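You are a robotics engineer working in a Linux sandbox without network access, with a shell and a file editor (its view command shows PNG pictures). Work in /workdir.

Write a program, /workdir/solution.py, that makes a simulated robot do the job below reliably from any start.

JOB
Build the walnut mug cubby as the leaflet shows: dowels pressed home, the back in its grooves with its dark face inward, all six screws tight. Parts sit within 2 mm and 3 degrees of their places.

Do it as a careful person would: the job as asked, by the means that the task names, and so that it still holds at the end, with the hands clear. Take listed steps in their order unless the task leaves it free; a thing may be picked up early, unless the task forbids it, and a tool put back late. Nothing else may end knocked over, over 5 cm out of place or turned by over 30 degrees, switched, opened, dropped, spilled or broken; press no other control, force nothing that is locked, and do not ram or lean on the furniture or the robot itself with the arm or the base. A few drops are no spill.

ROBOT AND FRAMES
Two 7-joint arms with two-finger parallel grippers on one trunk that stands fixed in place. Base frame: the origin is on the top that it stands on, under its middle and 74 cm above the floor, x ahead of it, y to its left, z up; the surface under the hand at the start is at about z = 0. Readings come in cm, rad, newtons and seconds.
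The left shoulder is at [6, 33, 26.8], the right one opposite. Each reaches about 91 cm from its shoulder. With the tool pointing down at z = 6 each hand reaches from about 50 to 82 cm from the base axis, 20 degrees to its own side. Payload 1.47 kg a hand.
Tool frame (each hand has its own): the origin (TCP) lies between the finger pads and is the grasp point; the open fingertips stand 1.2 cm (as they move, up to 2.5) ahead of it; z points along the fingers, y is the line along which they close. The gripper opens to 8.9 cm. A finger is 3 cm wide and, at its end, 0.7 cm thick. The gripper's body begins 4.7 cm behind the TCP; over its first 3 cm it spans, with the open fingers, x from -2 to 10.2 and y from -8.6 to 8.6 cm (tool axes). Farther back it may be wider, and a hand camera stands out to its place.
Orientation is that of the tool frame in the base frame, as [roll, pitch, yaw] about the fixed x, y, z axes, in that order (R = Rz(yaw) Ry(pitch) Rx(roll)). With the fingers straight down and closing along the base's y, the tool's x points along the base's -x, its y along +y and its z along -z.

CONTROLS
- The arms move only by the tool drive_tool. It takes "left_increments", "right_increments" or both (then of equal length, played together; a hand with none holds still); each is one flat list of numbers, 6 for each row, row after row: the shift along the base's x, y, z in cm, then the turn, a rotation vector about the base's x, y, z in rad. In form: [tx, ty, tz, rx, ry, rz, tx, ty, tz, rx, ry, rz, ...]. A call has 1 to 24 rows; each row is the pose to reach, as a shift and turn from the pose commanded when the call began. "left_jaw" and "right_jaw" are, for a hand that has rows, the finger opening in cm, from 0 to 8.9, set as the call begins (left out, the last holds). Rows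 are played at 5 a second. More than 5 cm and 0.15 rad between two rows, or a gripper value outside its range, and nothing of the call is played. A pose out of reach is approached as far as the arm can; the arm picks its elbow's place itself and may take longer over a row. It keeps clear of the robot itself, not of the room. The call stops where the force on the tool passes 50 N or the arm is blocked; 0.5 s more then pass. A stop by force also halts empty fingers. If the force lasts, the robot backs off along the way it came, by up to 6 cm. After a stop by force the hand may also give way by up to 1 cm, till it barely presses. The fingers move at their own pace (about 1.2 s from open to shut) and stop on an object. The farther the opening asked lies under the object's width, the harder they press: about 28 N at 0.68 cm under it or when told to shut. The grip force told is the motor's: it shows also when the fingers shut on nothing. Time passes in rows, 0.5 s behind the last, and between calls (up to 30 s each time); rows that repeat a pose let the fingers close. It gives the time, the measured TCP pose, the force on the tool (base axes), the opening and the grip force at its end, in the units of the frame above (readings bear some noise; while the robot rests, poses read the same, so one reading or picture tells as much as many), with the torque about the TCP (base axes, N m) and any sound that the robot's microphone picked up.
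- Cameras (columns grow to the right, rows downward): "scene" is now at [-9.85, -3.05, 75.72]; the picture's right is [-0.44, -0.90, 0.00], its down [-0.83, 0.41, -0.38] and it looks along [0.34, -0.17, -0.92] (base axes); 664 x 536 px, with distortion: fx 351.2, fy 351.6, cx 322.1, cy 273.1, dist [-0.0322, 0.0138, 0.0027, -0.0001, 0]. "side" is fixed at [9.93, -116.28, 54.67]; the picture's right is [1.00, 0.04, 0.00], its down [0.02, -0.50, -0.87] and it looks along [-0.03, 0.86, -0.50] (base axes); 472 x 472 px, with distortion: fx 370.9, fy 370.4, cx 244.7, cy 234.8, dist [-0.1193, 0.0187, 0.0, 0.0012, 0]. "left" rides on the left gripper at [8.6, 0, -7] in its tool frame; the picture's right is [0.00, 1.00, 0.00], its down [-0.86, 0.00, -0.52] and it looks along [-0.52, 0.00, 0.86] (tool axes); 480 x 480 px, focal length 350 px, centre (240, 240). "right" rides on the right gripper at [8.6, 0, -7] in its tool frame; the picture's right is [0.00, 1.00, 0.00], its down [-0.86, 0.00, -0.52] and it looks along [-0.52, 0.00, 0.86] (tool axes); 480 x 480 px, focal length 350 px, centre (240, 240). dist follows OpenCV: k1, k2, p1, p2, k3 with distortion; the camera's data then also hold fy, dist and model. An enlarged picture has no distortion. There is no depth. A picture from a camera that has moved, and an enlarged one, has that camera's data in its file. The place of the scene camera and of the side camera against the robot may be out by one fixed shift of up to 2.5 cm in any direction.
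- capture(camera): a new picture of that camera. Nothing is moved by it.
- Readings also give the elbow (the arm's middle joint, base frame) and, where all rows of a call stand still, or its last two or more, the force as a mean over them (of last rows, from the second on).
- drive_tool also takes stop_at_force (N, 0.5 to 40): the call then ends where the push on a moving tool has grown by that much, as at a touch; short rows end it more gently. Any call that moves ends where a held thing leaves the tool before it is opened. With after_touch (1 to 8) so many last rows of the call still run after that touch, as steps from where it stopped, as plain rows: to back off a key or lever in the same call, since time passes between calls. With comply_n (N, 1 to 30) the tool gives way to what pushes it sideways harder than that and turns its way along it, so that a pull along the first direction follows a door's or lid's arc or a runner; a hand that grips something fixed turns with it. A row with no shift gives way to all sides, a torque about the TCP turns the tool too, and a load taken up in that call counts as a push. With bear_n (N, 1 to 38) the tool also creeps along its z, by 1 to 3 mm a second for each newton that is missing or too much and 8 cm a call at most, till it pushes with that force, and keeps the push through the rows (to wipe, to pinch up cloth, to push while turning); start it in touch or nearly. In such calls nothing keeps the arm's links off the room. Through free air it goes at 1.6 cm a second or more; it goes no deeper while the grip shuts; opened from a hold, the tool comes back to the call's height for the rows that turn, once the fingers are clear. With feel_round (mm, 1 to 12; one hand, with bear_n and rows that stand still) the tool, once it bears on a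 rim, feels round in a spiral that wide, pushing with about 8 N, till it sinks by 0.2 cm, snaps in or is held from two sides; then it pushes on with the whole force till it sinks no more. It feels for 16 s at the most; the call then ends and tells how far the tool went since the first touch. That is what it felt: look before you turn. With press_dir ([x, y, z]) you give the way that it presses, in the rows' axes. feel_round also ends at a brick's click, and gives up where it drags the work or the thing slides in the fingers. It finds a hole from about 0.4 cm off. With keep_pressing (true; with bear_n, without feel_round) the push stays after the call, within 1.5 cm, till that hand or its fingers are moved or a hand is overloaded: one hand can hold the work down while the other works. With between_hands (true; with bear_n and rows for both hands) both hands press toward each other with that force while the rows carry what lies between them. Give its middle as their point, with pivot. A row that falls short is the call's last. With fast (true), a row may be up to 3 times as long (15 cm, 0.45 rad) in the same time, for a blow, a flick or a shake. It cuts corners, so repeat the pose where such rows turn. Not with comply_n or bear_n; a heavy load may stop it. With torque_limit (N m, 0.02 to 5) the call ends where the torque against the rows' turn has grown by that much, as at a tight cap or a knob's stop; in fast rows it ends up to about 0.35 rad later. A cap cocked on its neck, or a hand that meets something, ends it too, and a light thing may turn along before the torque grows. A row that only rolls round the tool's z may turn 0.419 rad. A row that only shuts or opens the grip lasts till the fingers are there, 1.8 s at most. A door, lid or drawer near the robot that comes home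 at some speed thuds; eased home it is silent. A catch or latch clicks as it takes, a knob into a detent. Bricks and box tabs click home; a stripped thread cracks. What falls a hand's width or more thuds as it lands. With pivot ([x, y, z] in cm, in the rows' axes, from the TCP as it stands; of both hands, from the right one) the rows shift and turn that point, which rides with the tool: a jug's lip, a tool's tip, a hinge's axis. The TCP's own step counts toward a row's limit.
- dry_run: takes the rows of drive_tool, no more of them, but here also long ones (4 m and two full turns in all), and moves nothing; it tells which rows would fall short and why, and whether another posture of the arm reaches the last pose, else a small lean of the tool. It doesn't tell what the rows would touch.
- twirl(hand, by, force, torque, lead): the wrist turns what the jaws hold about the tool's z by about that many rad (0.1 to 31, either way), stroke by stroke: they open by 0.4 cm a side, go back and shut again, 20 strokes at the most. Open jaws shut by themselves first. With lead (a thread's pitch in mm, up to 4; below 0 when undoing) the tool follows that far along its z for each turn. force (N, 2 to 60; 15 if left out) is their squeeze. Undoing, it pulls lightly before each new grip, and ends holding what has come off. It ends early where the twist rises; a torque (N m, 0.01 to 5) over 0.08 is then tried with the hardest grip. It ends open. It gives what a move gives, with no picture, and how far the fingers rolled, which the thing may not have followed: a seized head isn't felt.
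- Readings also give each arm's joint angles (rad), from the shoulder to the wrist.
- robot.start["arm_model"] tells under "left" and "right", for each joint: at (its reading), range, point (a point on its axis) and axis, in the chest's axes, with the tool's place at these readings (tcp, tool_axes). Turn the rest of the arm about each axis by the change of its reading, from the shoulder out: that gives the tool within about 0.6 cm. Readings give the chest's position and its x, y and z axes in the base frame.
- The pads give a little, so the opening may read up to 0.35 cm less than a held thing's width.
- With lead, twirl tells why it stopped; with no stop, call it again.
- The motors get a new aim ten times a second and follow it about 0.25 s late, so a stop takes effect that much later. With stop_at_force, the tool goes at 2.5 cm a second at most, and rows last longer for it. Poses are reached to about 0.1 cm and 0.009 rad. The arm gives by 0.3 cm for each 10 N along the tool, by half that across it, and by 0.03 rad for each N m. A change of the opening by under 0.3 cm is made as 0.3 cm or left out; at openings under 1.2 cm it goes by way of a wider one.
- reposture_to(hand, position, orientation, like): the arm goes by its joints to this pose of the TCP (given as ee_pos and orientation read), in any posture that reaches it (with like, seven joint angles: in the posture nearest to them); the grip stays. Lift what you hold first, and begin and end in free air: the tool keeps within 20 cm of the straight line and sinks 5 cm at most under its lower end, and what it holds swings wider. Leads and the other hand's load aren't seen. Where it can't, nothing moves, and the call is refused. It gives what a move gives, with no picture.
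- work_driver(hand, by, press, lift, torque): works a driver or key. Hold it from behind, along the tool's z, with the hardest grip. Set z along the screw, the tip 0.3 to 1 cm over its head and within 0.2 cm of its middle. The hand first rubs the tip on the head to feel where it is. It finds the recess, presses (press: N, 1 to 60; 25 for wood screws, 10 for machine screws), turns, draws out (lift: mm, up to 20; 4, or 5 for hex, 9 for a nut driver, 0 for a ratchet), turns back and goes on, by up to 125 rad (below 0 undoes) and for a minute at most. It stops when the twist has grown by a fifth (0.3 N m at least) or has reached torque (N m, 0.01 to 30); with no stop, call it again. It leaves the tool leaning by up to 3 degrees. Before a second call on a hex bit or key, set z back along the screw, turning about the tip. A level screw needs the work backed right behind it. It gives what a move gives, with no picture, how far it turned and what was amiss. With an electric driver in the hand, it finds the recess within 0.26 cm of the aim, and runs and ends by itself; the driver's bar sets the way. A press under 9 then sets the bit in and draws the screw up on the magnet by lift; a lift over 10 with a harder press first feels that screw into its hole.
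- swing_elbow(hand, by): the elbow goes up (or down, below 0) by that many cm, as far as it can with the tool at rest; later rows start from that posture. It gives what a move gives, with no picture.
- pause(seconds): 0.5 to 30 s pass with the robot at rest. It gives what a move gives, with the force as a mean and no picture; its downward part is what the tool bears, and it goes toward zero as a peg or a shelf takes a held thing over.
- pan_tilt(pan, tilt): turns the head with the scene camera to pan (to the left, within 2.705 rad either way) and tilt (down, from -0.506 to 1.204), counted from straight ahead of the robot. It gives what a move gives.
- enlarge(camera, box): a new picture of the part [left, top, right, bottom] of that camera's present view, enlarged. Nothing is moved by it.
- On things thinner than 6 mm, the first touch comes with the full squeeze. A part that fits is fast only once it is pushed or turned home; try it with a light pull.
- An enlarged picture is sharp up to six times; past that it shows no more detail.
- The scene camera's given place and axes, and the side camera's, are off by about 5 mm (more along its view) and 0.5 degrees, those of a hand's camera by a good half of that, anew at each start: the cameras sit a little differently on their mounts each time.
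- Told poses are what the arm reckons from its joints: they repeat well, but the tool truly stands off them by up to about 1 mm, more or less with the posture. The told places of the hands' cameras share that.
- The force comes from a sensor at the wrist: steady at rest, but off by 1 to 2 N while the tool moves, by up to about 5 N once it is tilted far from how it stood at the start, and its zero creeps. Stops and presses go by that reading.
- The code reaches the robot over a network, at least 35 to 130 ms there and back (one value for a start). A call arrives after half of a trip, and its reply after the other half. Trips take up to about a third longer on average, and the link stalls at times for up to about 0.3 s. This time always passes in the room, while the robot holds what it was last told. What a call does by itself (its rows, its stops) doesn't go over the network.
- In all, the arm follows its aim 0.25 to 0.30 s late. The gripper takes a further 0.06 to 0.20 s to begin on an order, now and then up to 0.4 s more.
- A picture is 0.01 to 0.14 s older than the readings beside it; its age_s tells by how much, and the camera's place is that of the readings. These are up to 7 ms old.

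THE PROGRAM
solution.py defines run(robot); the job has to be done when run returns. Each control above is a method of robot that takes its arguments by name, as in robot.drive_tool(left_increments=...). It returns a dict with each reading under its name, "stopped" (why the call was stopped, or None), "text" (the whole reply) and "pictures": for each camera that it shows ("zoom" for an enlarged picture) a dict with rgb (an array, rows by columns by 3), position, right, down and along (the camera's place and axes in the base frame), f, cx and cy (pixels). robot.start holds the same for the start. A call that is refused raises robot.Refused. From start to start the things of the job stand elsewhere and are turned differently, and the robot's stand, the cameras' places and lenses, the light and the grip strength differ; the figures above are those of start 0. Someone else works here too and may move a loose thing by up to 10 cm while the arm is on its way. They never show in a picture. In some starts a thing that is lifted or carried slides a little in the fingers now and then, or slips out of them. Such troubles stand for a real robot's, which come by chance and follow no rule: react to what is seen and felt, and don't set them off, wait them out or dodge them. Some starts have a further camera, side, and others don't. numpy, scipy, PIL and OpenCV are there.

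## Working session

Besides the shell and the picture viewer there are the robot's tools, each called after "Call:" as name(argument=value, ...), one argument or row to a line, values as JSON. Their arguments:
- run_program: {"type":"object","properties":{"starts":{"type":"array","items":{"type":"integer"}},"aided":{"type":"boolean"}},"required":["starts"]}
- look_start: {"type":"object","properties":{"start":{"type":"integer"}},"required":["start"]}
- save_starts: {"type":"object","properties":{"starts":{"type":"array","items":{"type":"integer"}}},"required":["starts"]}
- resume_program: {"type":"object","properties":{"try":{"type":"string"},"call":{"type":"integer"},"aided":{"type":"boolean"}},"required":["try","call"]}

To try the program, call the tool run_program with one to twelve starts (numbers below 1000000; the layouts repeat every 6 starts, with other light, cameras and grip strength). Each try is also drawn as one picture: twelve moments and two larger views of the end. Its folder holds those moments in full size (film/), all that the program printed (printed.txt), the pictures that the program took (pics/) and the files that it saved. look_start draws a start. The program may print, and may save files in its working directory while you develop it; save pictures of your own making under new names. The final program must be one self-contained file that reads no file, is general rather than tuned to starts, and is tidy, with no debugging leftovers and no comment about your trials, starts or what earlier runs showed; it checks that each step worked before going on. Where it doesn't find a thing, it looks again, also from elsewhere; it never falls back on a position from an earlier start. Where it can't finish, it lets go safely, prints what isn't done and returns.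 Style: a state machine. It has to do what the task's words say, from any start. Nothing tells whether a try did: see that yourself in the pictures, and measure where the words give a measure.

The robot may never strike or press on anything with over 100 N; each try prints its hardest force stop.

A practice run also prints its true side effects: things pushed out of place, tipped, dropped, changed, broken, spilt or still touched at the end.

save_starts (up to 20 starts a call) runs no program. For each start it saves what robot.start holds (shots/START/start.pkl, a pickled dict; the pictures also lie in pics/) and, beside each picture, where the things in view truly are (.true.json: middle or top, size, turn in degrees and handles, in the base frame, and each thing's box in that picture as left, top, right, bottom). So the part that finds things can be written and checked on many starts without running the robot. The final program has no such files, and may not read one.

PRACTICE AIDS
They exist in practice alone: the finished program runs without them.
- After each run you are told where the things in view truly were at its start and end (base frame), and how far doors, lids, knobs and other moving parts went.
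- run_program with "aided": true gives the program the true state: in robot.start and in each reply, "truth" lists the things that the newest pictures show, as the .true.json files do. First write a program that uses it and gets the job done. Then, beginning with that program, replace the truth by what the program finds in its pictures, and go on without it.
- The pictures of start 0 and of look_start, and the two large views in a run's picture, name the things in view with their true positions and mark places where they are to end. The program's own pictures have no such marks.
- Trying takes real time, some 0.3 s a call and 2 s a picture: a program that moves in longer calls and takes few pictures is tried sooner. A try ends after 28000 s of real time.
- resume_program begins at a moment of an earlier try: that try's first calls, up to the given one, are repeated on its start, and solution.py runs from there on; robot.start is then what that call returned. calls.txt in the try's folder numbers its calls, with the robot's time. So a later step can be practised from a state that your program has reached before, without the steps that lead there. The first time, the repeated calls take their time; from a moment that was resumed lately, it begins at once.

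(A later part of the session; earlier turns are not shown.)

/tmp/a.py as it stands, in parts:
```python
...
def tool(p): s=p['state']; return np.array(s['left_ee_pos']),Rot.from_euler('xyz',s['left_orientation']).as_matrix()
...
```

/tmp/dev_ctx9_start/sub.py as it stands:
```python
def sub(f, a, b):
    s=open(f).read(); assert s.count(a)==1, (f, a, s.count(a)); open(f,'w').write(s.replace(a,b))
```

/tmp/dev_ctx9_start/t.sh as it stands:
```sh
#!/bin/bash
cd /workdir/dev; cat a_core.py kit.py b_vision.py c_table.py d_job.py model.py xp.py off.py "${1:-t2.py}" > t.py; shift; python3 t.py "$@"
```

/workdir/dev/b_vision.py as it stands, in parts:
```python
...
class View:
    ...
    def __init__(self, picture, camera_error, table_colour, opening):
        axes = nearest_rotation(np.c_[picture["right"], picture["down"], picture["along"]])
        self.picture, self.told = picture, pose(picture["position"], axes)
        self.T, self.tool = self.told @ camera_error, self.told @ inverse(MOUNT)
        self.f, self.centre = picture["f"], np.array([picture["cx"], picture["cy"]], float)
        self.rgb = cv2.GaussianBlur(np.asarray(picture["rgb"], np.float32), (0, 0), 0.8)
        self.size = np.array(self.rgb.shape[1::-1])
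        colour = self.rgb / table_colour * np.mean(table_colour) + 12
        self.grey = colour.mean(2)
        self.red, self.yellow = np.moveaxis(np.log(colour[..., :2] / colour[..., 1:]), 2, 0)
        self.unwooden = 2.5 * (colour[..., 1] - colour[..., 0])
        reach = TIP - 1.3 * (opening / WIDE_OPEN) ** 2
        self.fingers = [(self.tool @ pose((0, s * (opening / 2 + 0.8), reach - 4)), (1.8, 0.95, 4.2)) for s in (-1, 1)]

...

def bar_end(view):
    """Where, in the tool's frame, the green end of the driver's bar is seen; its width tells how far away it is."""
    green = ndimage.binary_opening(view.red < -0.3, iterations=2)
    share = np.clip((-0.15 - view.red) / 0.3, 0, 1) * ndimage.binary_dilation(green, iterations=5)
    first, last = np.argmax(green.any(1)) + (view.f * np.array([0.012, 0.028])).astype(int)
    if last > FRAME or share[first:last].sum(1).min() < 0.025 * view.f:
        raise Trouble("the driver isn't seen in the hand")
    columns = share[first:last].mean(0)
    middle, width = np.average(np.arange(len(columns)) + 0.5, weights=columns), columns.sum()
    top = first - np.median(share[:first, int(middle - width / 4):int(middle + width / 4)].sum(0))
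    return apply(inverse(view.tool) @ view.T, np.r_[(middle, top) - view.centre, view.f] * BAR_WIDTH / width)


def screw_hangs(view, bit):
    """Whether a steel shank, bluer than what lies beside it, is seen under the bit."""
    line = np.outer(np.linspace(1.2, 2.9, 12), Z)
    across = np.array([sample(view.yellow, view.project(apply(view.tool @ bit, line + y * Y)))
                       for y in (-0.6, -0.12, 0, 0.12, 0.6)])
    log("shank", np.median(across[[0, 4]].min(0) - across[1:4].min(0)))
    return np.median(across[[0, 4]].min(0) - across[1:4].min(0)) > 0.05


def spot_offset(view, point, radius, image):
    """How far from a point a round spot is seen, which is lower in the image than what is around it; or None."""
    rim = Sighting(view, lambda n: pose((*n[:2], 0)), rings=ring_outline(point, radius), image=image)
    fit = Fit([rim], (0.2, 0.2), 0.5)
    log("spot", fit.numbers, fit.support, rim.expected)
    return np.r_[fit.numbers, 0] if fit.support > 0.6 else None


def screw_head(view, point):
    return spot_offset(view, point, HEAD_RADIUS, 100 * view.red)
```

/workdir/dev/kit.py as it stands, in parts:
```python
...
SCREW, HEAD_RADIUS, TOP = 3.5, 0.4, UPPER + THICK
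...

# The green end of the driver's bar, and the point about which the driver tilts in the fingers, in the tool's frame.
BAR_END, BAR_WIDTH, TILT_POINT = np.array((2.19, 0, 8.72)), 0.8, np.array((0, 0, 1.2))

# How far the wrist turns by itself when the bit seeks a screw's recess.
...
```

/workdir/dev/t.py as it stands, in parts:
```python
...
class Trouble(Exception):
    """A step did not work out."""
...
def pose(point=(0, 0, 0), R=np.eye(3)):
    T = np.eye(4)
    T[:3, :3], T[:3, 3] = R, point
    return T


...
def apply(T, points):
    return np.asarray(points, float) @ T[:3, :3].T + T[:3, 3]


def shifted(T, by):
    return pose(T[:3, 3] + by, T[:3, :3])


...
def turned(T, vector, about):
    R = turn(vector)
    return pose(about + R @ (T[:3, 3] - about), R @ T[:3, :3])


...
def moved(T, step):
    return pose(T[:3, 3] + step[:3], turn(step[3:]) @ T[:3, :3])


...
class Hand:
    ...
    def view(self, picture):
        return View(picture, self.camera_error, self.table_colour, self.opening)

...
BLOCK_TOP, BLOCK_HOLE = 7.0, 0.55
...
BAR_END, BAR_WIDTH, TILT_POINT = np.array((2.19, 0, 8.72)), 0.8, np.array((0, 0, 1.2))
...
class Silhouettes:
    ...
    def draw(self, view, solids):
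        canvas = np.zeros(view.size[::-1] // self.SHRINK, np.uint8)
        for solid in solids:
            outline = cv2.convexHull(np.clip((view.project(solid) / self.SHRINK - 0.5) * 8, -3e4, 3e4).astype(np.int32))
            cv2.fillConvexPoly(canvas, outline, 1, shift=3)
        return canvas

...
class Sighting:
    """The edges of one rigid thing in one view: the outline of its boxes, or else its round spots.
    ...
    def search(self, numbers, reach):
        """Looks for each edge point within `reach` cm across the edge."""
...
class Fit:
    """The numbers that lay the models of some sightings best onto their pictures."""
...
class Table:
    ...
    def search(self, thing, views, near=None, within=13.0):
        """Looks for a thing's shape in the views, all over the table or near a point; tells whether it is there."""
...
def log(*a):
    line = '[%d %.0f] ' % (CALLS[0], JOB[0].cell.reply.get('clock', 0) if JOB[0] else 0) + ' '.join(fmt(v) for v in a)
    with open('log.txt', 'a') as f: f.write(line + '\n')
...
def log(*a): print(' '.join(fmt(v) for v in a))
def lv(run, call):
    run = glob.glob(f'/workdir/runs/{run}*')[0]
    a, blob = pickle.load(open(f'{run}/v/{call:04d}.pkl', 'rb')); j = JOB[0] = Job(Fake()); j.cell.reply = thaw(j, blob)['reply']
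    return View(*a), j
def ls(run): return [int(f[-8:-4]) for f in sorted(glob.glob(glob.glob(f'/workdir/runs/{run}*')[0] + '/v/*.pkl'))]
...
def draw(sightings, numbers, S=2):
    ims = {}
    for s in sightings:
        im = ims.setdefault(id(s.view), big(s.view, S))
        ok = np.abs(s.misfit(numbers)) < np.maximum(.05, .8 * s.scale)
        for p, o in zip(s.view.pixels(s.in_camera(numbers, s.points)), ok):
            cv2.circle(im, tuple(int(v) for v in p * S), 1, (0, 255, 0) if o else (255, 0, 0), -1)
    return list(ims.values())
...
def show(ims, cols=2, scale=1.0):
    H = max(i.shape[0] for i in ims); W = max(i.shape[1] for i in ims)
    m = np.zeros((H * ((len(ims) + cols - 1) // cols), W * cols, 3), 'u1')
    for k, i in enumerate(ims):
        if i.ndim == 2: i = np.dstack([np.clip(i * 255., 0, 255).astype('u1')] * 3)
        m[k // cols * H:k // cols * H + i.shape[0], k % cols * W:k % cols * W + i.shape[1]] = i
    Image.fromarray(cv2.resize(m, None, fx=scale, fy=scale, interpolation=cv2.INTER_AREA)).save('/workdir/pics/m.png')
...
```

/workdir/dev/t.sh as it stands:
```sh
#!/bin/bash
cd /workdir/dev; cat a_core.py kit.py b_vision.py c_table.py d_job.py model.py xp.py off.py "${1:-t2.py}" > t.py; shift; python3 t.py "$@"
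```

View /workdir/pics/m.png

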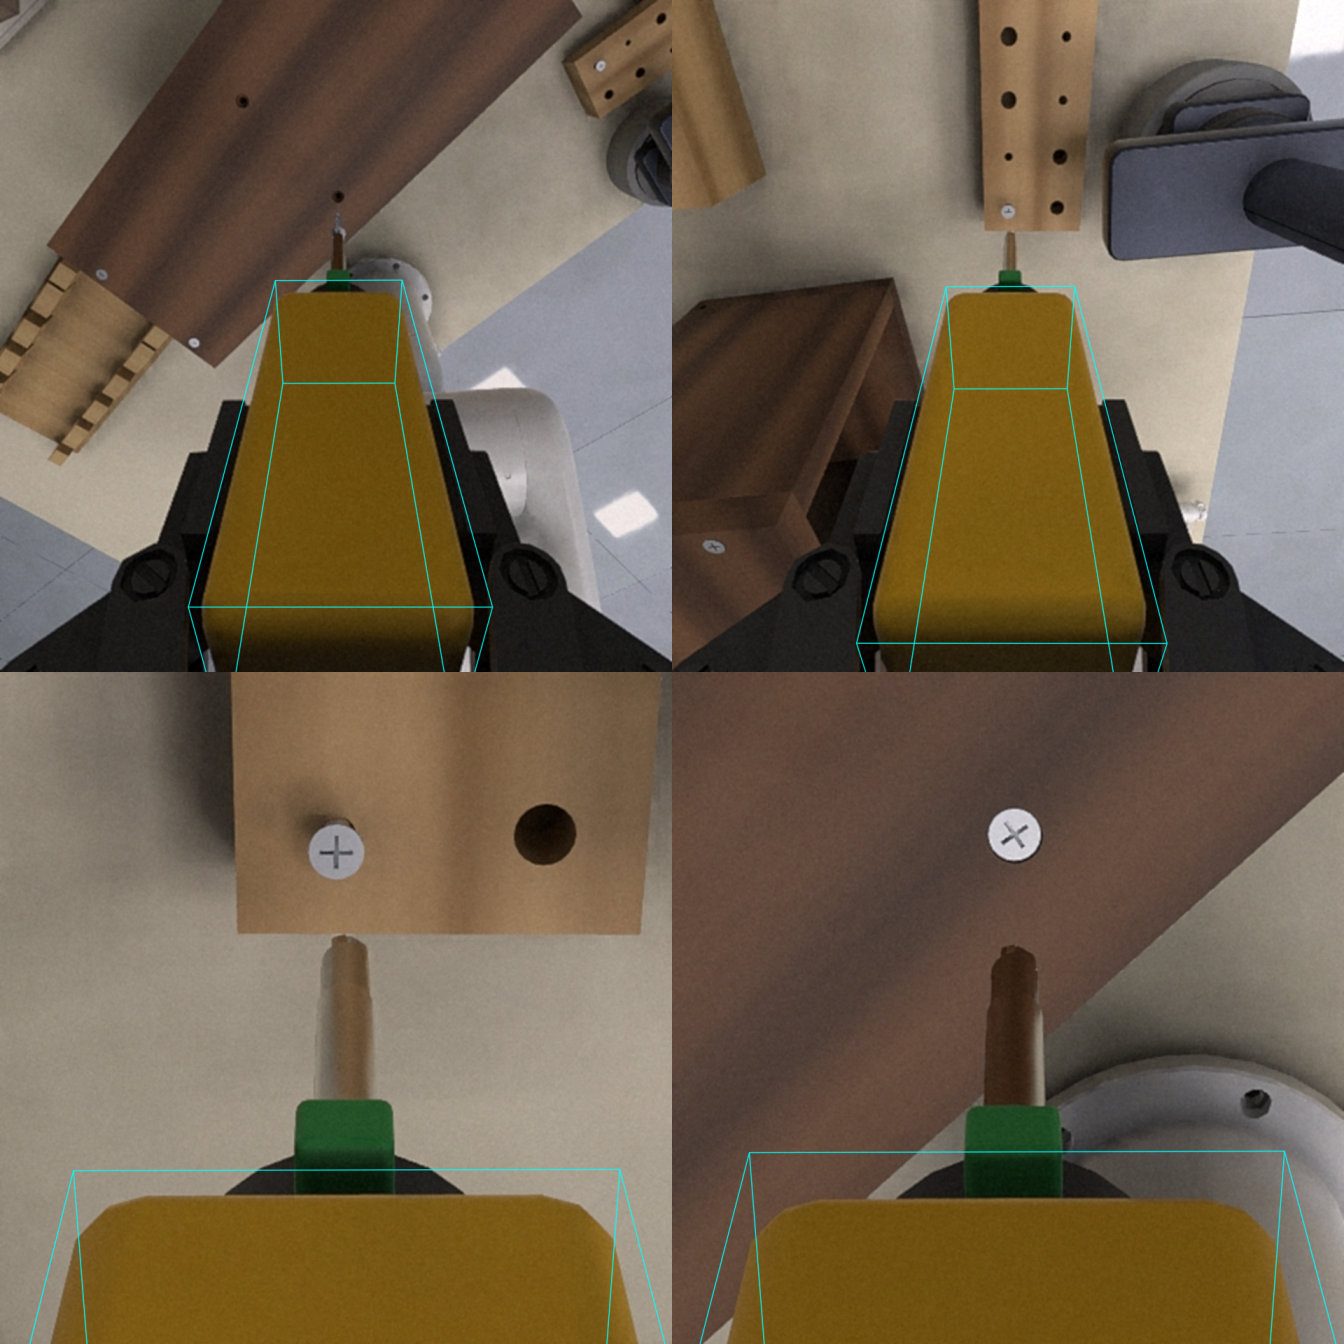

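```bash
cd /workdir/dev; cat > t2.py <<'E'
def body(v, r=.6, zl=7.7, spread=(0.5,0.02,0.03)):
    rgb=v.rgb; col=rgb/j.main.table_colour*np.mean(j.main.table_colour)
    img=col[...,2]-col[...,1]
    B=pose((0,0,zl-5.5))
    s=Sighting(v, lambda n: v.tool@turned(pose(n[0]*Z),(n[1],n[2],0),TILT_POINT)@B, [(np.eye(4),(2.1,2.1,5.5))], image=img, rounding=r)
    s.search0=s.search
    f=Fit([s],spread,0.8)
    return f,s
for run in ('065_start25','065_start26'):
  ims=[]
  for c in ls(run):
    v,j=lv(run,c)
    if j.bit is None or not j.main.held: continue
    f,s=body(v); n=f.numbers
    tip=apply(turned(pose(n[0]*Z),(n[1],n[2],0),TILT_POINT),(0,0,18.7))
    print(c,'zoom' if v.f>400 else 'wide','tip',tip.round(2),'blur %.2f sup %.2f'%(f.solution[-1],f.support),s.expected, end=' | ' if v.f>400 else '\n')
    if c in (872,885,879,883): ims+=draw([s],f.solution)
  print()
  if run=='065_start25': show(ims,2,.6)
E
./t.sh t2.py | cut -c1-250
```

```text
746 zoom tip [-0.08  0.18 18.74] blur 0.00 sup 1.00 11 | 752 wide tip [-0.13  0.31 18.75] blur 0.03 sup 1.00 49
754 zoom tip [ 0.1   0.24 18.63] blur -0.01 sup 1.00 14 | 760 zoom tip [-0.07  0.07 18.58] blur 0.00 sup 1.00 14 | 769 wide tip [-0.18  0.12 18.63] blur 0.22 sup 1.00 45
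771 zoom tip [-0.1   0.07 18.59] blur 0.00 sup 1.00 14 | 776 zoom tip [-0.11  0.07 18.55] blur 0.00 sup 1.00 14 | 784 wide tip [-0.35  0.11 18.64] blur 0.10 sup 1.00 46
786 zoom tip [-0.12  0.08 18.56] blur 0.00 sup 1.00 14 | 793 zoom tip [-0.1   0.07 18.52] blur 0.00 sup 1.00 13 | 800 wide tip [-0.25  0.11 18.61] blur 0.20 sup 1.00 46
802 zoom tip [-0.12  0.08 18.53] blur 0.00 sup 1.00 14 | 808 zoom tip [-0.11  0.07 18.52] blur 0.00 sup 1.00 14 | 814 wide tip [-0.15  0.13 18.51] blur 0.13 sup 1.00 43
816 zoom tip [-0.05  0.06 18.48] blur -0.00 sup 1.00 14 | 823 zoom tip [-0.15  0.07 18.5 ] blur 0.00 sup 1.00 14 | 827 wide tip [-0.37  0.05 18.6 ] blur 0.10 sup 0.96 47
829 zoom tip [-0.16  0.07 18.52] blur 0.00 sup 1.00 14 | 834 zoom tip [-0.15  0.05 18.5 ] blur 0.00 sup 1.00 14 | 838 wide tip [-0.23  0.12 18.53] blur 0.18 sup 1.00 44
840 zoom tip [-0.14  0.07 18.5 ] blur 0.00 sup 1.00 14 | 845 zoom tip [-0.17  0.06 18.49] blur 0.00 sup 1.00 13 | 850 wide tip [-0.17  0.07 18.49] blur 0.13 sup 1.00 44
852 zoom tip [-0.15  0.05 18.48] blur 0.00 sup 1.00 14 | 857 zoom tip [-0.17  0.04 18.47] blur 0.00 sup 1.00 14 | 861 wide tip [-0.28  0.1  18.53] blur 0.18 sup 1.00 44
863 zoom tip [-0.19  0.05 18.47] blur 0.00 sup 1.00 14 | 868 zoom tip [-0.16  0.06 18.49] blur 0.00 sup 1.00 13 | 872 wide tip [-0.42  0.06 18.63] blur 0.12 sup 1.00 47
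874 zoom tip [-0.18  0.05 18.49] blur 0.00 sup 1.00 14 | 879 zoom tip [-0.19  0.05 18.48] blur 0.00 sup 1.00 14 | 883 wide tip [-0.45  0.05 18.6 ] blur 0.11 sup 0.98 48
885 zoom tip [-0.21  0.05 18.49] blur 0.00 sup 1.00 14 | 890 zoom tip [-0.19  0.06 18.45] blur 0.00 sup 1.00 11 | 895 wide tip [-0.28  0.06 18.49] blur 0.15 sup 1.00 44
897 zoom tip [-0.21  0.05 18.47] blur 0.00 sup 1.00 14 | 902 zoom tip [-0.48  0.03 18.06] blur 0.01 sup 1.00 11 | 905 wide tip [-0.62  0.09 18.12] blur 0.10 sup 1.00 46
907 zoom tip [-0.53  0.04 18.08] blur 0.01 sup 1.00 14 | 912 zoom tip [-0.02  0.18 18.83] blur 0.00 sup 0.31 16 | 915 wide tip [-0.74  0.   18.75] blur 0.06 sup 0.52 48
917 zoom tip [-0.03  0.19 18.83] blur 0.00 sup 0.38 16 | 922 zoom tip [-0.15  0.21 18.67] blur 0.01 sup 0.43 14 | 925 wide tip [-0.42  0.22 18.8 ] blur -0.04 sup 0.43 46
927 zoom tip [-0.16  0.21 18.67] blur 0.01 sup 0.35 17 | 932 zoom tip [-0.21  0.23 18.62] blur 0.01 sup 0.43 14 | 935 wide tip [-0.46  0.25 18.76] blur -0.04 sup 0.43 47
937 zoom tip [-0.21  0.24 18.62] blur 0.01 sup 0.38 16 | 942 zoom tip [-0.29  0.27 18.53] blur 0.01 sup 0.43 14 | 945 wide tip [-0.51  0.29 18.65] blur -0.01 sup 0.41 51
947 zoom tip [-0.29  0.27 18.53] blur 0.01 sup 0.38 16 | 952 zoom tip [-0.26  0.08 18.37] blur 0.00 sup 0.17 12 | 955 wide tip [-0.61  0.33 18.53] blur -0.05 sup 0.41 51
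957 zoom tip [-0.37  0.28 18.42] blur 0.01 sup 0.40 15 | 963 wide tip [-0.49  0.3  18.63] blur 0.02 sup 0.15 46
965 zoom tip [-0.07  0.03 18.7 ] blur 0.00 sup 0.00 22 | 968 zoom tip [ 0.   0.  18.7] blur 0.00 sup 0.00 13 | 
779 zoom tip [ 0.06 -0.14 18.64] blur -0.00 sup 1.00 15 | 784 wide tip [-0.21 -0.18 18.72] blur 0.05 sup 0.84 44
788 wide tip [-0.08 -0.11 18.7 ] blur 0.02 sup 0.90 42
792 wide tip [-0.08 -0.1  18.7 ] blur -0.00 sup 0.95 42
794 zoom tip [ 0.06 -0.14 18.63] blur -0.00 sup 1.00 18 | 799 zoom tip [-0.01 -0.15 18.6 ] blur -0.00 sup 1.00 16 | 807 wide tip [-0.24 -0.12 18.73] blur 0.07 sup 0.82 45
809 zoom tip [-0.03 -0.14 18.61] blur -0.00 sup 1.00 18 | 814 zoom tip [-0.08 -0.12 18.59] blur 0.00 sup 1.00 18 | 821 wide tip [-0.16 -0.04 18.6 ] blur 0.07 sup 0.98 44
823 zoom tip [-0.09 -0.12 18.58] blur 0.00 sup 1.00 18 | 828 zoom tip [-0.14 -0.14 18.55] blur 0.00 sup 1.00 14 | 834 wide tip [-0.32 -0.09 18.65] blur 0.10 sup 1.00 45
836 zoom tip [-0.17 -0.14 18.58] blur 0.00 sup 1.00 18 | 841 zoom tip [-0.2  -0.15 18.57] blur 0.01 sup 1.00 19 | 845 wide tip [-0.42 -0.2  18.63] blur 0.10 sup 0.78 46
847 zoom tip [-0.19 -0.16 18.54] blur 0.00 sup 1.00 18 | 852 zoom tip [-0.21 -0.1  18.49] blur 0.00 sup 1.00 13 | 857 wide tip [-0.42 -0.15 18.61] blur 0.09 sup 0.93 46
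859 zoom tip [-0.27 -0.16 18.52] blur 0.01 sup 1.00 18 | 864 zoom tip [-0.51 -0.14 18.46] blur 0.02 sup 1.00 18 | 868 wide tip [-0.51 -0.01 18.44] blur 0.11 sup 0.89 46
870 zoom tip [-0.5  -0.11 18.46] blur 0.02 sup 1.00 19 | 875 zoom tip [-0.3   0.05 18.27] blur 0.00 sup 1.00 11 | 879 wide tip [-0.37  0.03 18.32] blur 0.07 sup 0.72 46
881 zoom tip [-0.59 -0.08 18.46] blur 0.02 sup 1.00 20 | 886 zoom tip [-0.68 -0.12 18.4 ] blur 0.02 sup 1.00 18 | 890 wide tip [-0.33  0.13 18.62] blur 0.05 sup 0.59 46
892 zoom tip [-0.12  0.1  18.7 ] blur 0.00 sup 0.45 20 | 897 zoom tip [-0.35  0.06 18.19] blur 0.00 sup 1.00 9 | 899 zoom tip [-0.33  0.03 18.18] blur 0.00 sup 1.00 8 | 903 wide tip [-0.98 -0.09 18.54] blur 0.18 sup 0.85 46
905 zoom tip [-0.78 -0.1  18.45] blur 0.03 sup 1.00 19 | 908 zoom tip [-0.42  0.06 18.55] blur 0.01 sup 0.74 19 | 928 zoom tip [ 0.32 -0.03 18.8 ] blur -0.01 sup 0.87 15 | 931 zoom tip [ 0.5   0.03 18.68] blur -0.02 sup 1.00 17 | 936 wide tip [ 0.28 
938 zoom tip [ 0.48  0.02 18.68] blur -0.02 sup 1.00 18 | 944 zoom tip [ 0.42  0.03 18.71] blur -0.02 sup 0.94 17 | 948 wide tip [ 0.28 -0.04 18.76] blur -0.04 sup 1.00 30
950 zoom tip [ 0.38  0.04 18.73] blur -0.02 sup 1.00 18 | 955 zoom tip [ 0.26  0.07 18.78] blur -0.01 sup 0.72 18 | 959 wide tip [ 0.24  0.01 18.76] blur -0.03 sup 1.00 30
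961 zoom tip [ 0.44  0.02 18.68] blur -0.02 sup 1.00 18 | 966 zoom tip [ 0.53 -0.02 18.63] blur -0.02 sup 1.00 18 | 970 wide tip [ 0.48 -0.05 18.65] blur -0.10 sup 1.00 30
972 zoom tip [ 0.56 -0.02 18.63] blur -0.03 sup 1.00 18 | 977 zoom tip [ 0.53 -0.02 18.62] blur -0.03 sup 1.00 18 | 980 wide tip [ 0.23 -0.05 18.75] blur -0.02 sup 1.00 30
982 zoom tip [ 0.47 -0.03 18.64] blur -0.03 sup 1.00 18 | 985 zoom tip [ 0.48 -0.03 18.64] blur -0.02 sup 1.00 18 | 994 wide tip [ 0.22 -0.04 18.75] blur -0.02 sup 1.00 30
996 zoom tip [ 0.47 -0.03 18.64] blur -0.03 sup 1.00 18 | 999 zoom tip [ 0.48 -0.03 18.65] blur -0.02 sup 1.00 18 | 1006 wide tip [ 0.23 -0.05 18.74] blur -0.03 sup 1.00 30
1008 zoom tip [ 0.47 -0.03 18.65] blur -0.02 sup 1.00 18 | 1012 zoom tip [ 0.47 -0.03 18.65] blur -0.02 sup 1.00 18 | 
```

View /workdir/pics/m.png

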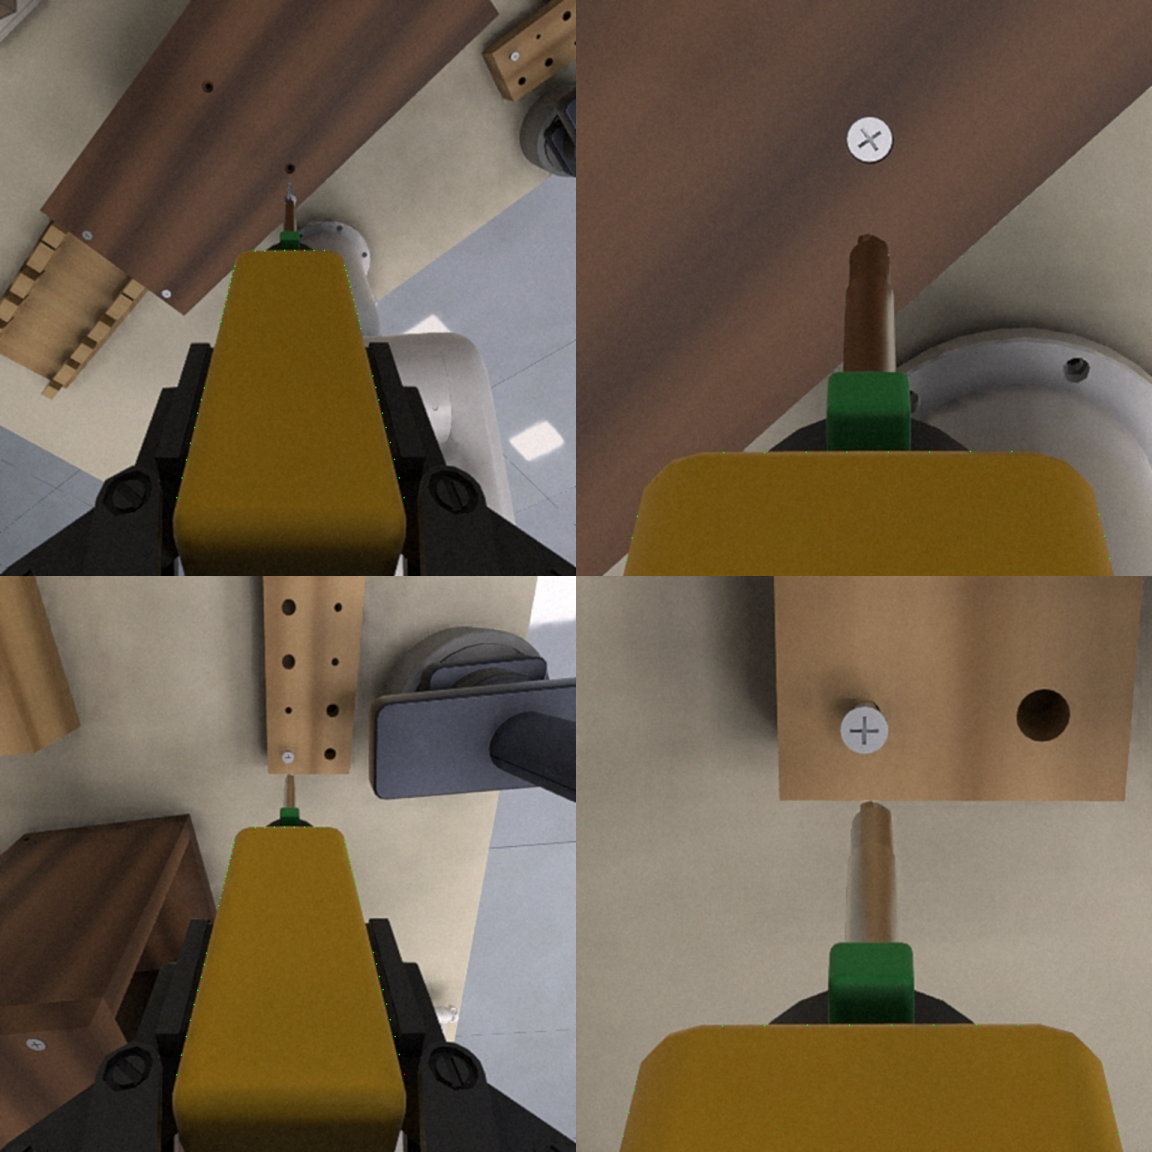

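```bash
cd /workdir/runs; for d in 057* 059* 061* 062* 063* 065*; do echo "== $d"; python3 - $d <<'E'
import re,sys,numpy as np
for l in open(sys.argv[1]+'/log.txt'):
    t=l.split('] ',1)[1]; c=l.split(' ')[0][1:]
    def arr(k=0): return np.array(re.findall(r'\[([^\[\]]*)\]',t)[k].split(),float)
    try:
        if t.startswith('dowel slide') and abs(float(t.split()[2]))>.25: print(' ',c,t.strip())
        if t.startswith('held') and (np.abs(arr()[:3]).max()>.5 or abs(arr()[4])>.06): print(' ',c,t[:70])
        if t.startswith('over') and (np.abs(arr()[:3]).max()>.6 or abs(arr()[4])>.06): print(' ',c,t[:70])
        if t.startswith('track') and float(re.search(r'share (\S+)',t)[1])<.5 and int(c)>130: print(' ',c,t[:70])
        if t.startswith('search') and int(c)>130: print(' ',c,t.strip()[:70])
        if t.startswith('sink 0 0') : print('  sink',t.split()[-1],end='')
    except Exception as e: pass
print()
E
done 2>&1 | cut -c1-150
```

```text
== 057_start14
  sink 0.481  343 held left 0.2 [-0.044 -0.164  0.073  0.017 -0.2   -0.002] share 0.926 
  sink -0.0304  475 track rack [ 0.001 -0.092 -0.03 ] share 0.475 [0.466] doubt [0.023 0.0
  475 search rack (20.66 67.89 0.00 | 7.21) 0.854
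  478 track rack [-0.489  0.095 -0.244] share 0.464 [0.349] doubt [0.025 0.0
  478 search rack (20.66 67.89 0.00 | 6.43) 0.877
  478 track rack [-0.494  0.075  0.553] share 0.458 [0.345] doubt [0.024 0.0
  sink 0.365  566 track rack [ 0.28  -0.07   0.111] share 0.453 [0.443] doubt [0.024 0.0
  566 search rack (20.70 67.87 0.00 | 7.21) 0.852

== 059_start15
  192 track cubby [-0.416 -0.003  2.377] share 0.405 [0.392 0.312] doubt [0.

== 061_start15
  sink 0.465  sink 0.124  sink 0.365  874 track stand [0. 0. 0.] share 0 [0.] doubt [0.5  0.5  0.03]

  874 search stand (21.54 16.61 0.00 | 7.55) 0.359
  877 track stand [0. 0. 0.] share 0 [0.] doubt [0.5  0.5  0.03]

  877 search stand (24.98 16.46 0.00 | 9.44) 0.357
  880 track stand [0. 0. 0.] share 0.05 [0.] doubt [0.5  0.5  0.03]

  880 search stand (20.76 7.24 0.00 | -69.44) 0.19
  938 track stand [-0.    -0.057 -0.053] share 0.25 [1.] doubt [0.5   0.101 
  938 search stand (21.92 16.45 0.00 | 10.38) 0.396
  941 track stand [0. 0. 0.] share 0 [0.] doubt [0.5  0.5  0.03]

  941 search stand (24.73 16.45 0.00 | 7.55) 0.336
  944 track stand [0. 0. 0.] share 0 [0.] doubt [0.5  0.5  0.03]

  944 search stand (20.36 8.01 0.00 | 105.10) 0.201
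  950 track stand [0. 0. 0.] share 0 [0.] doubt [0.5  0.5  0.03]

  950 search stand (22.23 15.82 0.00 | 15.10) 0.38
  953 track stand [0. 0. 0.] share 0 [0.] doubt [0.5  0.5  0.03]

  953 search stand (25.05 16.13 0.00 | 9.44) 0.311
  956 track stand [0. 0. 0.] share 0 [0.] doubt [0.5  0.5  0.03]

  956 search stand (20.98 7.38 0.00 | 108.87) 0.204
  962 track stand [0. 0. 0.] share 0 [0.] doubt [0.5  0.5  0.03]

  962 search stand (22.08 16.76 0.00 | 11.32) 0.373
  965 track stand [0. 0. 0.] share 0 [0.] doubt [0.5  0.5  0.03]

  965 search stand (24.11 16.76 0.00 | -0.94) 0.342
  968 track stand [0. 0. 0.] share 0 [0.] doubt [0.5  0.5  0.03]

  968 search stand (20.36 7.70 0.00 | 106.04) 0.193
  974 track stand [ 0.    -0.073  0.029] share 0.1 [1.] doubt [0.5   0.139 0
  974 search stand (20.98 16.92 0.00 | 3.77) 0.35
  977 track stand [0. 0. 0.] share 0 [0.] doubt [0.5  0.5  0.03]

  977 search stand (25.36 16.29 0.00 | 6.61) 0.335
  980 track stand [0. 0. 0.] share 0 [0.] doubt [0.5  0.5  0.03]

  980 search stand (20.67 7.23 0.00 | 109.82) 0.211

== 062_start16
  sink 0.512  sink 0.434  sink 0.029
== 063_start17
  sink 0.476  sink 0.462  sink 0.38
== 063_start18
  sink 0.447  sink -0.0217  sink 0.431
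== 065_start19
  sink 0.508  sink 0.51  sink 0.0384
== 065_start20
  sink 0.426  sink 0.478  sink 0.395
== 065_start21
  sink 0.175  sink 0.412  sink 0.365
== 065_start22
  sink 0.488  sink 0.503  sink 0.462
== 065_start23
  210 held left 0 [-0.054 -0.069  0.119 -0.01   0.063  0.001] share 0.943 0.
  sink 0.44  367 held left 0 [ 0.131 -0.041  0.268 -0.005  0.067  0.001] share 1 1 doub
  sink 0.388  sink 0.403  650 held left 0 [-0.473 -0.013  0.522  0.014  0.009 -0.007] share 0.916 0.
  680 over [-0.453  0.007  0.703  0.011 -0.011  0.006 -0.005 -0.139  0.003] 

== 065_start24
  sink 0.49  sink -0.043  sink 0.027  457 track cubby [-0.256 -0.002  0.405] share 0.368 [0.368 0.   ] doubt [0.

== 065_start25
  sink 0.523  sink 0.464  sink 0.422
== 065_start26
  sink 0.545  sink 0.486  sink 0.48
```

```bash
cd /workdir/runs; for d in 057* 061* 062* 063* 065*; do grep -E 'sink|second touch|STATE set_upright' $d/log.txt | sed -E 's/^\[[0-9]+ [0-9]+\] //; s/STATE set_upright ([a-z]+).*/@\1/; s/sink //; s/second touch \[(.*)\]/2nd(\1)/' | tr '\n' ';' | sed 's/@/\n   /g' | awk -v d=$d 'NF>9 {print d, $0}' | grep -vE '1 0 [-0-9.e]+;0 0 [-0-9.e]+;2nd' ; done; cd ../dev; cat > t2.py <<'E'
v,j=lv('065_start24',457); h=j.main
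T,half=h.held
for dz in (0,.5,1,1.5):
    B=pose((0,0,dz))@T
    s=Sighting(v, lambda n: v.tool@moved(np.eye(4),n[:6])@B,[(np.eye(4),half)],[])
    f=Fit([s],(.4,.15,.6,.015,.08,.008),0.6); print(dz,f.numbers,f.support)
E
./t.sh t2.py
```

```text
057_start14    right;1 0 -0.0204;0 0 -0.0304;0.13 0 0.42;2nd(-0.221  0.034  0.61 );
065_start24    right;1 0 0.047;0 0 -0.043;0.13 0 -0.00304;-0.13 0 -0.00304;0 0.12 0.027;0 -0.12 0.017;0.26 0 0.057;-0.26 0 0.027;
0 [-0.001 -0.028  0.65  -0.043  0.007 -0.004] 0.6
0.5 [-0.007 -0.047  0.19  -0.043  0.007 -0.004] 0.5928571428571429
1 [-0.02  -0.065 -0.261 -0.043  0.007 -0.004] 0.6071428571428571
1.5 [-0.151 -0.029 -0.142 -0.042  0.012 -0.005] 0.5857142857142857
```

```bash
cd /workdir/dev; cp -r /workdir/dev /tmp/dev_ctx10_start; cat > /tmp/ed.py <<'E'
from sub import sub
import re
# ---- vision
s=open('b_vision.py').read()
a=s.index('def bar_end(view):'); b=s.index('def screw_hangs(')
s=s[:a]+'''def driver_pose(view, bit, shifts=0.001):
    """The bit's pose in the tool's frame, from the driver's yellow body, which may have slid or tilted in the fingers."""
    def placed(start, n):
        return turned(shifted(start, n[:3]), (*n[3:5], 0), TILT_POINT)

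    for slide, tilt in [(0, 0)] + [(slide, tilt) for slide in (1.5, 0, -1, 3) for tilt in (0, 0.09, -0.09)]:
        start = placed(bit, (0, 0, slide, 0, tilt))
        body = Sighting(view, lambda n: view.tool @ placed(start, n), [DRIVER_BODY], image=view.unyellow, rounding=0.6)
        fit = Fit([body], (shifts, shifts, 0.5, 0.015, 0.03), 0.6)
        log("driver", slide, tilt, fit.numbers, fit.support, body.expected)
        if fit.support > 0.85 and body.expected > 12:
            return placed(start, fit.numbers)
    raise Trouble("the driver isn't seen in the hand")


'''+s[b:]
s=s.replace('''        self.unwooden = 2.5 * (colour[..., 1] - colour[..., 0])
''','''        self.unwooden, self.unyellow = np.moveaxis(np.diff(colour) * (2.5, 1), 2, 0)
''')
open('b_vision.py','w').write(s)
sub('kit.py','''# The green end of the driver's bar, and the point about which the driver tilts in the fingers, in the tool's frame.
BAR_END, BAR_WIDTH, TILT_POINT = np.array((2.19, 0, 8.72)), 0.8, np.array((0, 0, 1.2))
''','''# The driver's yellow body in its bit's frame, and the point of the tool about which it tilts in the fingers.
DRIVER_BODY, TILT_POINT = (pose((0, 0, -16.5)), (2.1, 2.1, 5.5)), np.array((0, 0, 1.2))
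''')
E
python3 /tmp/ed.py; cat sub.py; cat t.sh; cat > t2.py <<'E'
import builtins
L=log
for run in ['065_start%d'%k for k in (19,20,21,22,23,25,26)]:
  bit=None; out=[]; txt=open(glob.glob(f'/workdir/runs/{run}/log.txt')[0]).read()
  for c in ls(run):
    v,j=lv(run,c)
    if j.bit is None or not j.main.held: bit=None; continue
    if v.f<400: continue
    first=bit is None
    if first: bit=pose((0,0,18.7))
    log=lambda *a: None
    try: bit=driver_pose(v,bit)
    except Trouble: out.append('%d LOST'%c); continue
    if first: out.append('%d first %s'%(c,bit[:3,3].round(2)))
    if j.worked is not None and j.worked[2,3]>35 and ('[%d '%c) in txt and re.search(r'\[%d \d+\] bit off'%c,txt) and not first:
        head=apply(j.place['cubby'],j.hole); off=screw_head(v,head); w=apply(j.worked,bit[:3,3])
        out.append('%d tip %s off %s proud %.2f'%(c,bit[:3,3].round(2),((head+off-w)@j.worked[:3,:3])[:2].round(2),w[2]-TOP))
  print(run,*out,sep='\n   ')
E
sed -i '1s/.*/import re/' t2.py; ./t.sh t2.py
```

```text
def sub(f, a, b):
    s=open(f).read(); assert s.count(a)==1, (f, a, s.count(a)); open(f,'w').write(s.replace(a,b))
#!/bin/bash
cd /workdir/dev; cat a_core.py kit.py b_vision.py c_table.py d_job.py model.py xp.py off.py "${1:-t2.py}" > t.py; shift; python3 t.py "$@"Traceback (most recent call last):
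  File "/tmp/ed.py", line 1, in <module>
    from sub import sub
ModuleNotFoundError: No module named 'sub'
Traceback (most recent call last):
  File "/workdir/dev/t.py", line 2100, in <module>
    try: bit=driver_pose(v,bit)
             ^^^^^^^^^^^
NameError: name 'driver_pose' is not defined
```

```bash
cd /workdir/dev; echo 'cd /workdir/dev; PYTHONPATH=/workdir/dev python3 /tmp/ed.py' > ed.sh; chmod +x ed.sh; ./ed.sh; ./t.sh t2.py
```

```text
065_start19
   736 first [-0.05 -0.07 18.73]
   786 tip [ 0.1  -0.01 18.6 ] off [-0.01  0.01] proud 0.06
   812 tip [ 0.12 -0.01 18.59] off [0.02 0.  ] proud 0.13
   843 tip [ 0.01 -0.06 18.55] off [-0.05  0.1 ] proud 0.13
   853 LOST
   864 tip [-0.03 -0.05 18.53] off [-0.05  0.06] proud 0.18
   875 LOST
   899 tip [-0.17 -0.04 18.54] off [0.01 0.06] proud -0.12
   910 LOST
   922 tip [-0.21 -0.03 18.5 ] off [0.01 0.05] proud 0.11
065_start20
   819 LOST
   846 tip [-0.23  0.02 19.17] off [ 0.24 -0.02] proud 0.03
   860 LOST
   873 tip [-0.26  0.05 19.13] off [ 0.23 -0.03] proud 0.04
   884 LOST
   895 tip [-0.38 -0.   19.09] off [0.26 0.02] proud 0.16
   906 LOST
   917 tip [-0.48 -0.   19.04] off [ 0.09 -0.01] proud 0.17
   928 LOST
   940 tip [-0.62  0.01 19.07] off [ 0.22 -0.03] proud 0.05
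   955 LOST
   957 LOST
   967 LOST
   980 tip [-0.5   0.   19.76] off [ 0.17 -0.  ] proud 0.15
065_start21
   804 first [-0.29  0.07 18.58]
   834 tip [-0.51  0.08 18.56] off [0.54 0.01] proud 0.08
   863 tip [-0.52  0.08 18.54] off [ 0.43 -0.08] proud 0.04
   891 tip [-0.67  0.05 18.51] off [ 0.37 -0.09] proud 0.16
   902 LOST
   914 tip [-0.7   0.05 18.49] off [ 0.43 -0.07] proud 0.13
   940 tip [-0.71  0.05 18.51] off [ 0.34 -0.12] proud 0.16
   951 LOST
   963 tip [-0.81 -0.   18.46] off [ 0.4  -0.09] proud 0.19
065_start22
   710 LOST
   730 LOST
   735 LOST
   742 LOST
   756 LOST
   763 tip [-0.33 -0.11 18.72] off [0.21 0.14] proud -0.04
   783 LOST
   788 tip [-0.43 -0.11 18.67] off [0.25 0.11] proud 0.02
   806 LOST
   812 LOST
   818 LOST
   823 LOST
   836 tip [-0.49  0.   18.55] off [0.06 0.05] proud 0.05
   847 LOST
   859 tip [-0.51 -0.08 18.43] off [-0.2 -0. ] proud 0.14
   867 LOST
065_start23
   737 LOST
   755 LOST
   770 tip [ 0.11  0.06 18.81] off [0.14 0.08] proud 0.05
   796 tip [ 0.12  0.05 18.75] off [0.07 0.03] proud 0.10
   807 LOST
   819 tip [ 0.25 -0.07 19.11] off [-0.15  0.15] proud -0.25
   836 LOST
   848 tip [-0.09 -0.07 19.5 ] off [0.16 0.02] proud 0.22
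   859 LOST
   870 tip [-0.16 -0.06 19.5 ] off [ 0.03 -0.  ] proud 0.15
   880 LOST
   892 LOST
   905 tip [-0.46  0.02 19.48] off [0.02 0.02] proud 0.22
065_start25
   746 LOST
   776 tip [-0.07  0.09 18.53] off [ 0.2  -0.03] proud 0.17
   808 tip [-0.12  0.07 18.52] off [ 0.17 -0.03] proud 0.06
   834 tip [-0.17  0.06 18.51] off [0.24 0.02] proud 0.03
   857 tip [-0.17  0.04 18.47] off [0.11 0.07] proud 0.24
   879 tip [-0.2   0.05 18.49] off [0.15 0.04] proud 0.04
   890 LOST
   902 LOST
   912 LOST
   917 LOST
   922 LOST
   927 LOST
   932 LOST
   952 LOST
   968 LOST
065_start26
   779 first [ 0.07 -0.14 18.64]
   814 tip [-0.09 -0.13 18.59] off [0.02 0.05] proud 0.04
   841 tip [-0.21 -0.15 18.57] off [0.06 0.08] proud 0.13
   864 tip [-0.54 -0.14 18.48] off [-0.05  0.11] proud 0.17
   875 LOST
   886 tip [-0.78 -0.12 18.46] off [0.02 0.14] proud 0.03
   897 LOST
   899 LOST
   928 first [ 0.33 -0.02 18.79]
   955 tip [ 0.64 -0.03 18.53] off [-0.08  0.14] proud 0.14
   977 tip [ 0.7  -0.03 18.49] off [-0.19  0.12] proud 0.17
```

```bash
cd /workdir/dev; cat > /tmp/ed.py <<'E'
from sub import sub
s=open('b_vision.py').read()
a=s.index('def driver_pose('); b=s.index('def screw_hangs(')
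s=s[:a]+'''def driver_pose(view, bit, shift, tilt):
    """The bit's pose in the tool's frame, by the driver's yellow body; that may have shifted and tilted by so much."""
    def placed(start, n):
        return turned(shifted(start, n[:3]), (*n[3:5], 0), TILT_POINT)

    for slide, lean in [(slide, lean) for lean in (0, 0.08, -0.08) for slide in (0, 1.2, -1, 2.4)]:
        start = placed(bit, (0, 0, slide, 0, lean))
        body = Sighting(view, lambda n: view.tool @ placed(start, n), [DRIVER_BODY], image=view.unyellow, rounding=0.6)
        fit = Fit([body], (shift, shift, 0.5, tilt / 2, tilt), 0.6)
        log("body", slide, lean, fit.numbers, fit.support, body.expected)
        if fit.support > 0.85 and body.expected > 8:
            return placed(start, fit.numbers)
    raise Trouble("the driver isn't seen in the hand")


'''+s[b:]
open('b_vision.py','w').write(s)
E
./ed.sh; cat > t2.py <<'E'
import re
for run in ['065_start%d'%k for k in (19,20,21,22,23,25,26)]:
  bit=None; out=[]; txt=open(glob.glob(f'/workdir/runs/{run}/log.txt')[0]).read()
  for c in ls(run):
    v,j=lv(run,c)
    if j.bit is None or not j.main.held: bit=None; continue
    if v.f<400: continue
    first=bit is None
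    log=lambda *a: None
    try: bit=driver_pose(v,pose((0,0,18.7)),.3,1e-4) if first else driver_pose(v,bit,1e-3,.03)
    except Trouble: out.append('%d LOST'%c); continue
    if first:
        hole=np.r_[apply(v.tool,bit[:3,3])[:2],BLOCK_TOP]; off=spot_offset(v,hole,BLOCK_HOLE,v.grey); o=off@v.tool[:3,:3]
        out.append('%d first %s hole %s'%(c,bit[:3,3].round(2),o.round(2)))
        bit=turned(bit,np.cross(bit[:3,2],o)/12,apply(bit,(0,0,-12)))
    if j.worked is not None and j.worked[2,3]>35 and re.search(r'\[%d \d+\] bit off'%c,txt) and not first:
        head=apply(j.place['cubby'],j.hole); off=screw_head(v,head); w=apply(j.worked,bit[:3,3])
        out.append('%s off %s p %.2f'%(bit[:3,3].round(2),((head+off-w)@j.worked[:3,:3])[:2].round(2),w[2]-TOP))
    elif run[-2:]=='22': out.append('(%d %s)'%(c,bit[:3,3].round(2)))
  print(run,*out,sep='\n   ' if run[-2:]=='22' else '; ')
E
./t.sh t2.py
```

```text
065_start19; 736 first [-0.   -0.02 18.7 ] hole [ 0.14 -0.04 -0.  ]; [ 0.28 -0.   18.6 ] off [-0.18  0.  ] p 0.06; [ 0.29 -0.   18.59] off [-0.16 -0.01] p 0.13; [ 0.18 -0.05 18.54] off [-0.23  0.09] p 0.14; [ 0.15 -0.04 18.53] off [-0.23  0.05] p 0.19; [ 0.   -0.03 18.54] off [-0.17  0.05] p -0.11; [-0.04 -0.02 18.5 ] off [-0.16  0.04] p 0.12
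065_start20; 819 first [-0.04 -0.02 18.63] hole [ 0.11 -0.04 -0.  ]; [-0.02  0.03 19.17] off [ 0.03 -0.02] p 0.03; [-0.04  0.05 19.13] off [ 0.02 -0.04] p 0.05; [-0.17  0.   19.08] off [0.05 0.02] p 0.17; [-0.27  0.   19.03] off [-0.12 -0.01] p 0.19; [-0.41  0.01 19.07] off [ 0.02 -0.03] p 0.06; 955 LOST; 957 LOST; [-0.29  0.   19.76] off [-0.05 -0.01] p 0.16
065_start21; 804 first [-0.11  0.02 18.62] hole [ 0.07  0.05 -0.  ]; [-0.19  0.08 18.57] off [0.21 0.01] p 0.07; [-0.2   0.08 18.55] off [ 0.11 -0.08] p 0.04; [-0.34  0.05 18.52] off [ 0.05 -0.09] p 0.17; [-0.38  0.05 18.51] off [ 0.11 -0.07] p 0.13; [-0.39  0.05 18.52] off [ 0.02 -0.12] p 0.17; [-0.48 -0.   18.48] off [ 0.07 -0.09] p 0.19
065_start22
   710 first [ 0.03 -0.03 18.73] hole [ 0.21  0.04 -0.  ]
   (710 [ 0.24  0.01 18.72])
   (717 [ 0.35  0.04 18.67])
   (722 [ 0.35  0.03 18.67])
   (730 [ 0.41  0.07 18.64])
   [ 0.36  0.07 18.6 ] off [-0.26 -0.02] p 0.15
   (742 [ 0.38  0.06 18.58])
   (747 [ 0.32  0.09 18.57])
   (756 [ 0.29  0.1  18.59])
   [ 0.16  0.08 18.55] off [-0.27 -0.05] p 0.13
   (771 [ 0.15  0.09 18.56])
   (776 [ 0.13  0.08 18.53])
   (783 [ 0.11  0.06 18.55])
   [ 0.07  0.04 18.53] off [-0.24 -0.04] p 0.18
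   (793 [ 0.05  0.06 18.53])
   (799 [ 0.04  0.07 18.55])
   (806 [ 0.09  0.08 18.53])
   [ 0.01  0.09 18.49] off [-0.35 -0.07] p 0.13
   (818 [-0.04  0.1  18.5 ])
   (823 [-0.07  0.11 18.5 ])
   (830 [-0.08  0.1  18.52])
   [-0.1   0.09 18.5 ] off [-0.32 -0.03] p 0.10
   (842 [-0.12  0.1  18.51])
   (847 [-0.11  0.08 18.53])
   (854 [-0.06  0.09 18.52])
   [-0.2   0.01 18.43] off [-0.51 -0.09] p 0.16
   (864 [-0.27 -0.01 18.46])
   (867 [-0.28 -0.   18.48])Traceback (most recent call last):
  File "/workdir/dev/t.py", line 2103, in <module>
    hole=np.r_[apply(v.tool,bit[:3,3])[:2],BLOCK_TOP]; off=spot_offset(v,hole,BLOCK_HOLE,v.grey); o=off@v.tool[:3,:3]
                                                                                                    ~~~^~~~~~~~~~~~~~
ValueError: matmul: Input operand 0 does not have enough dimensions (has 0, gufunc core with signature (n?,k),(k,m?)->(n?,m?) requires 1)
```

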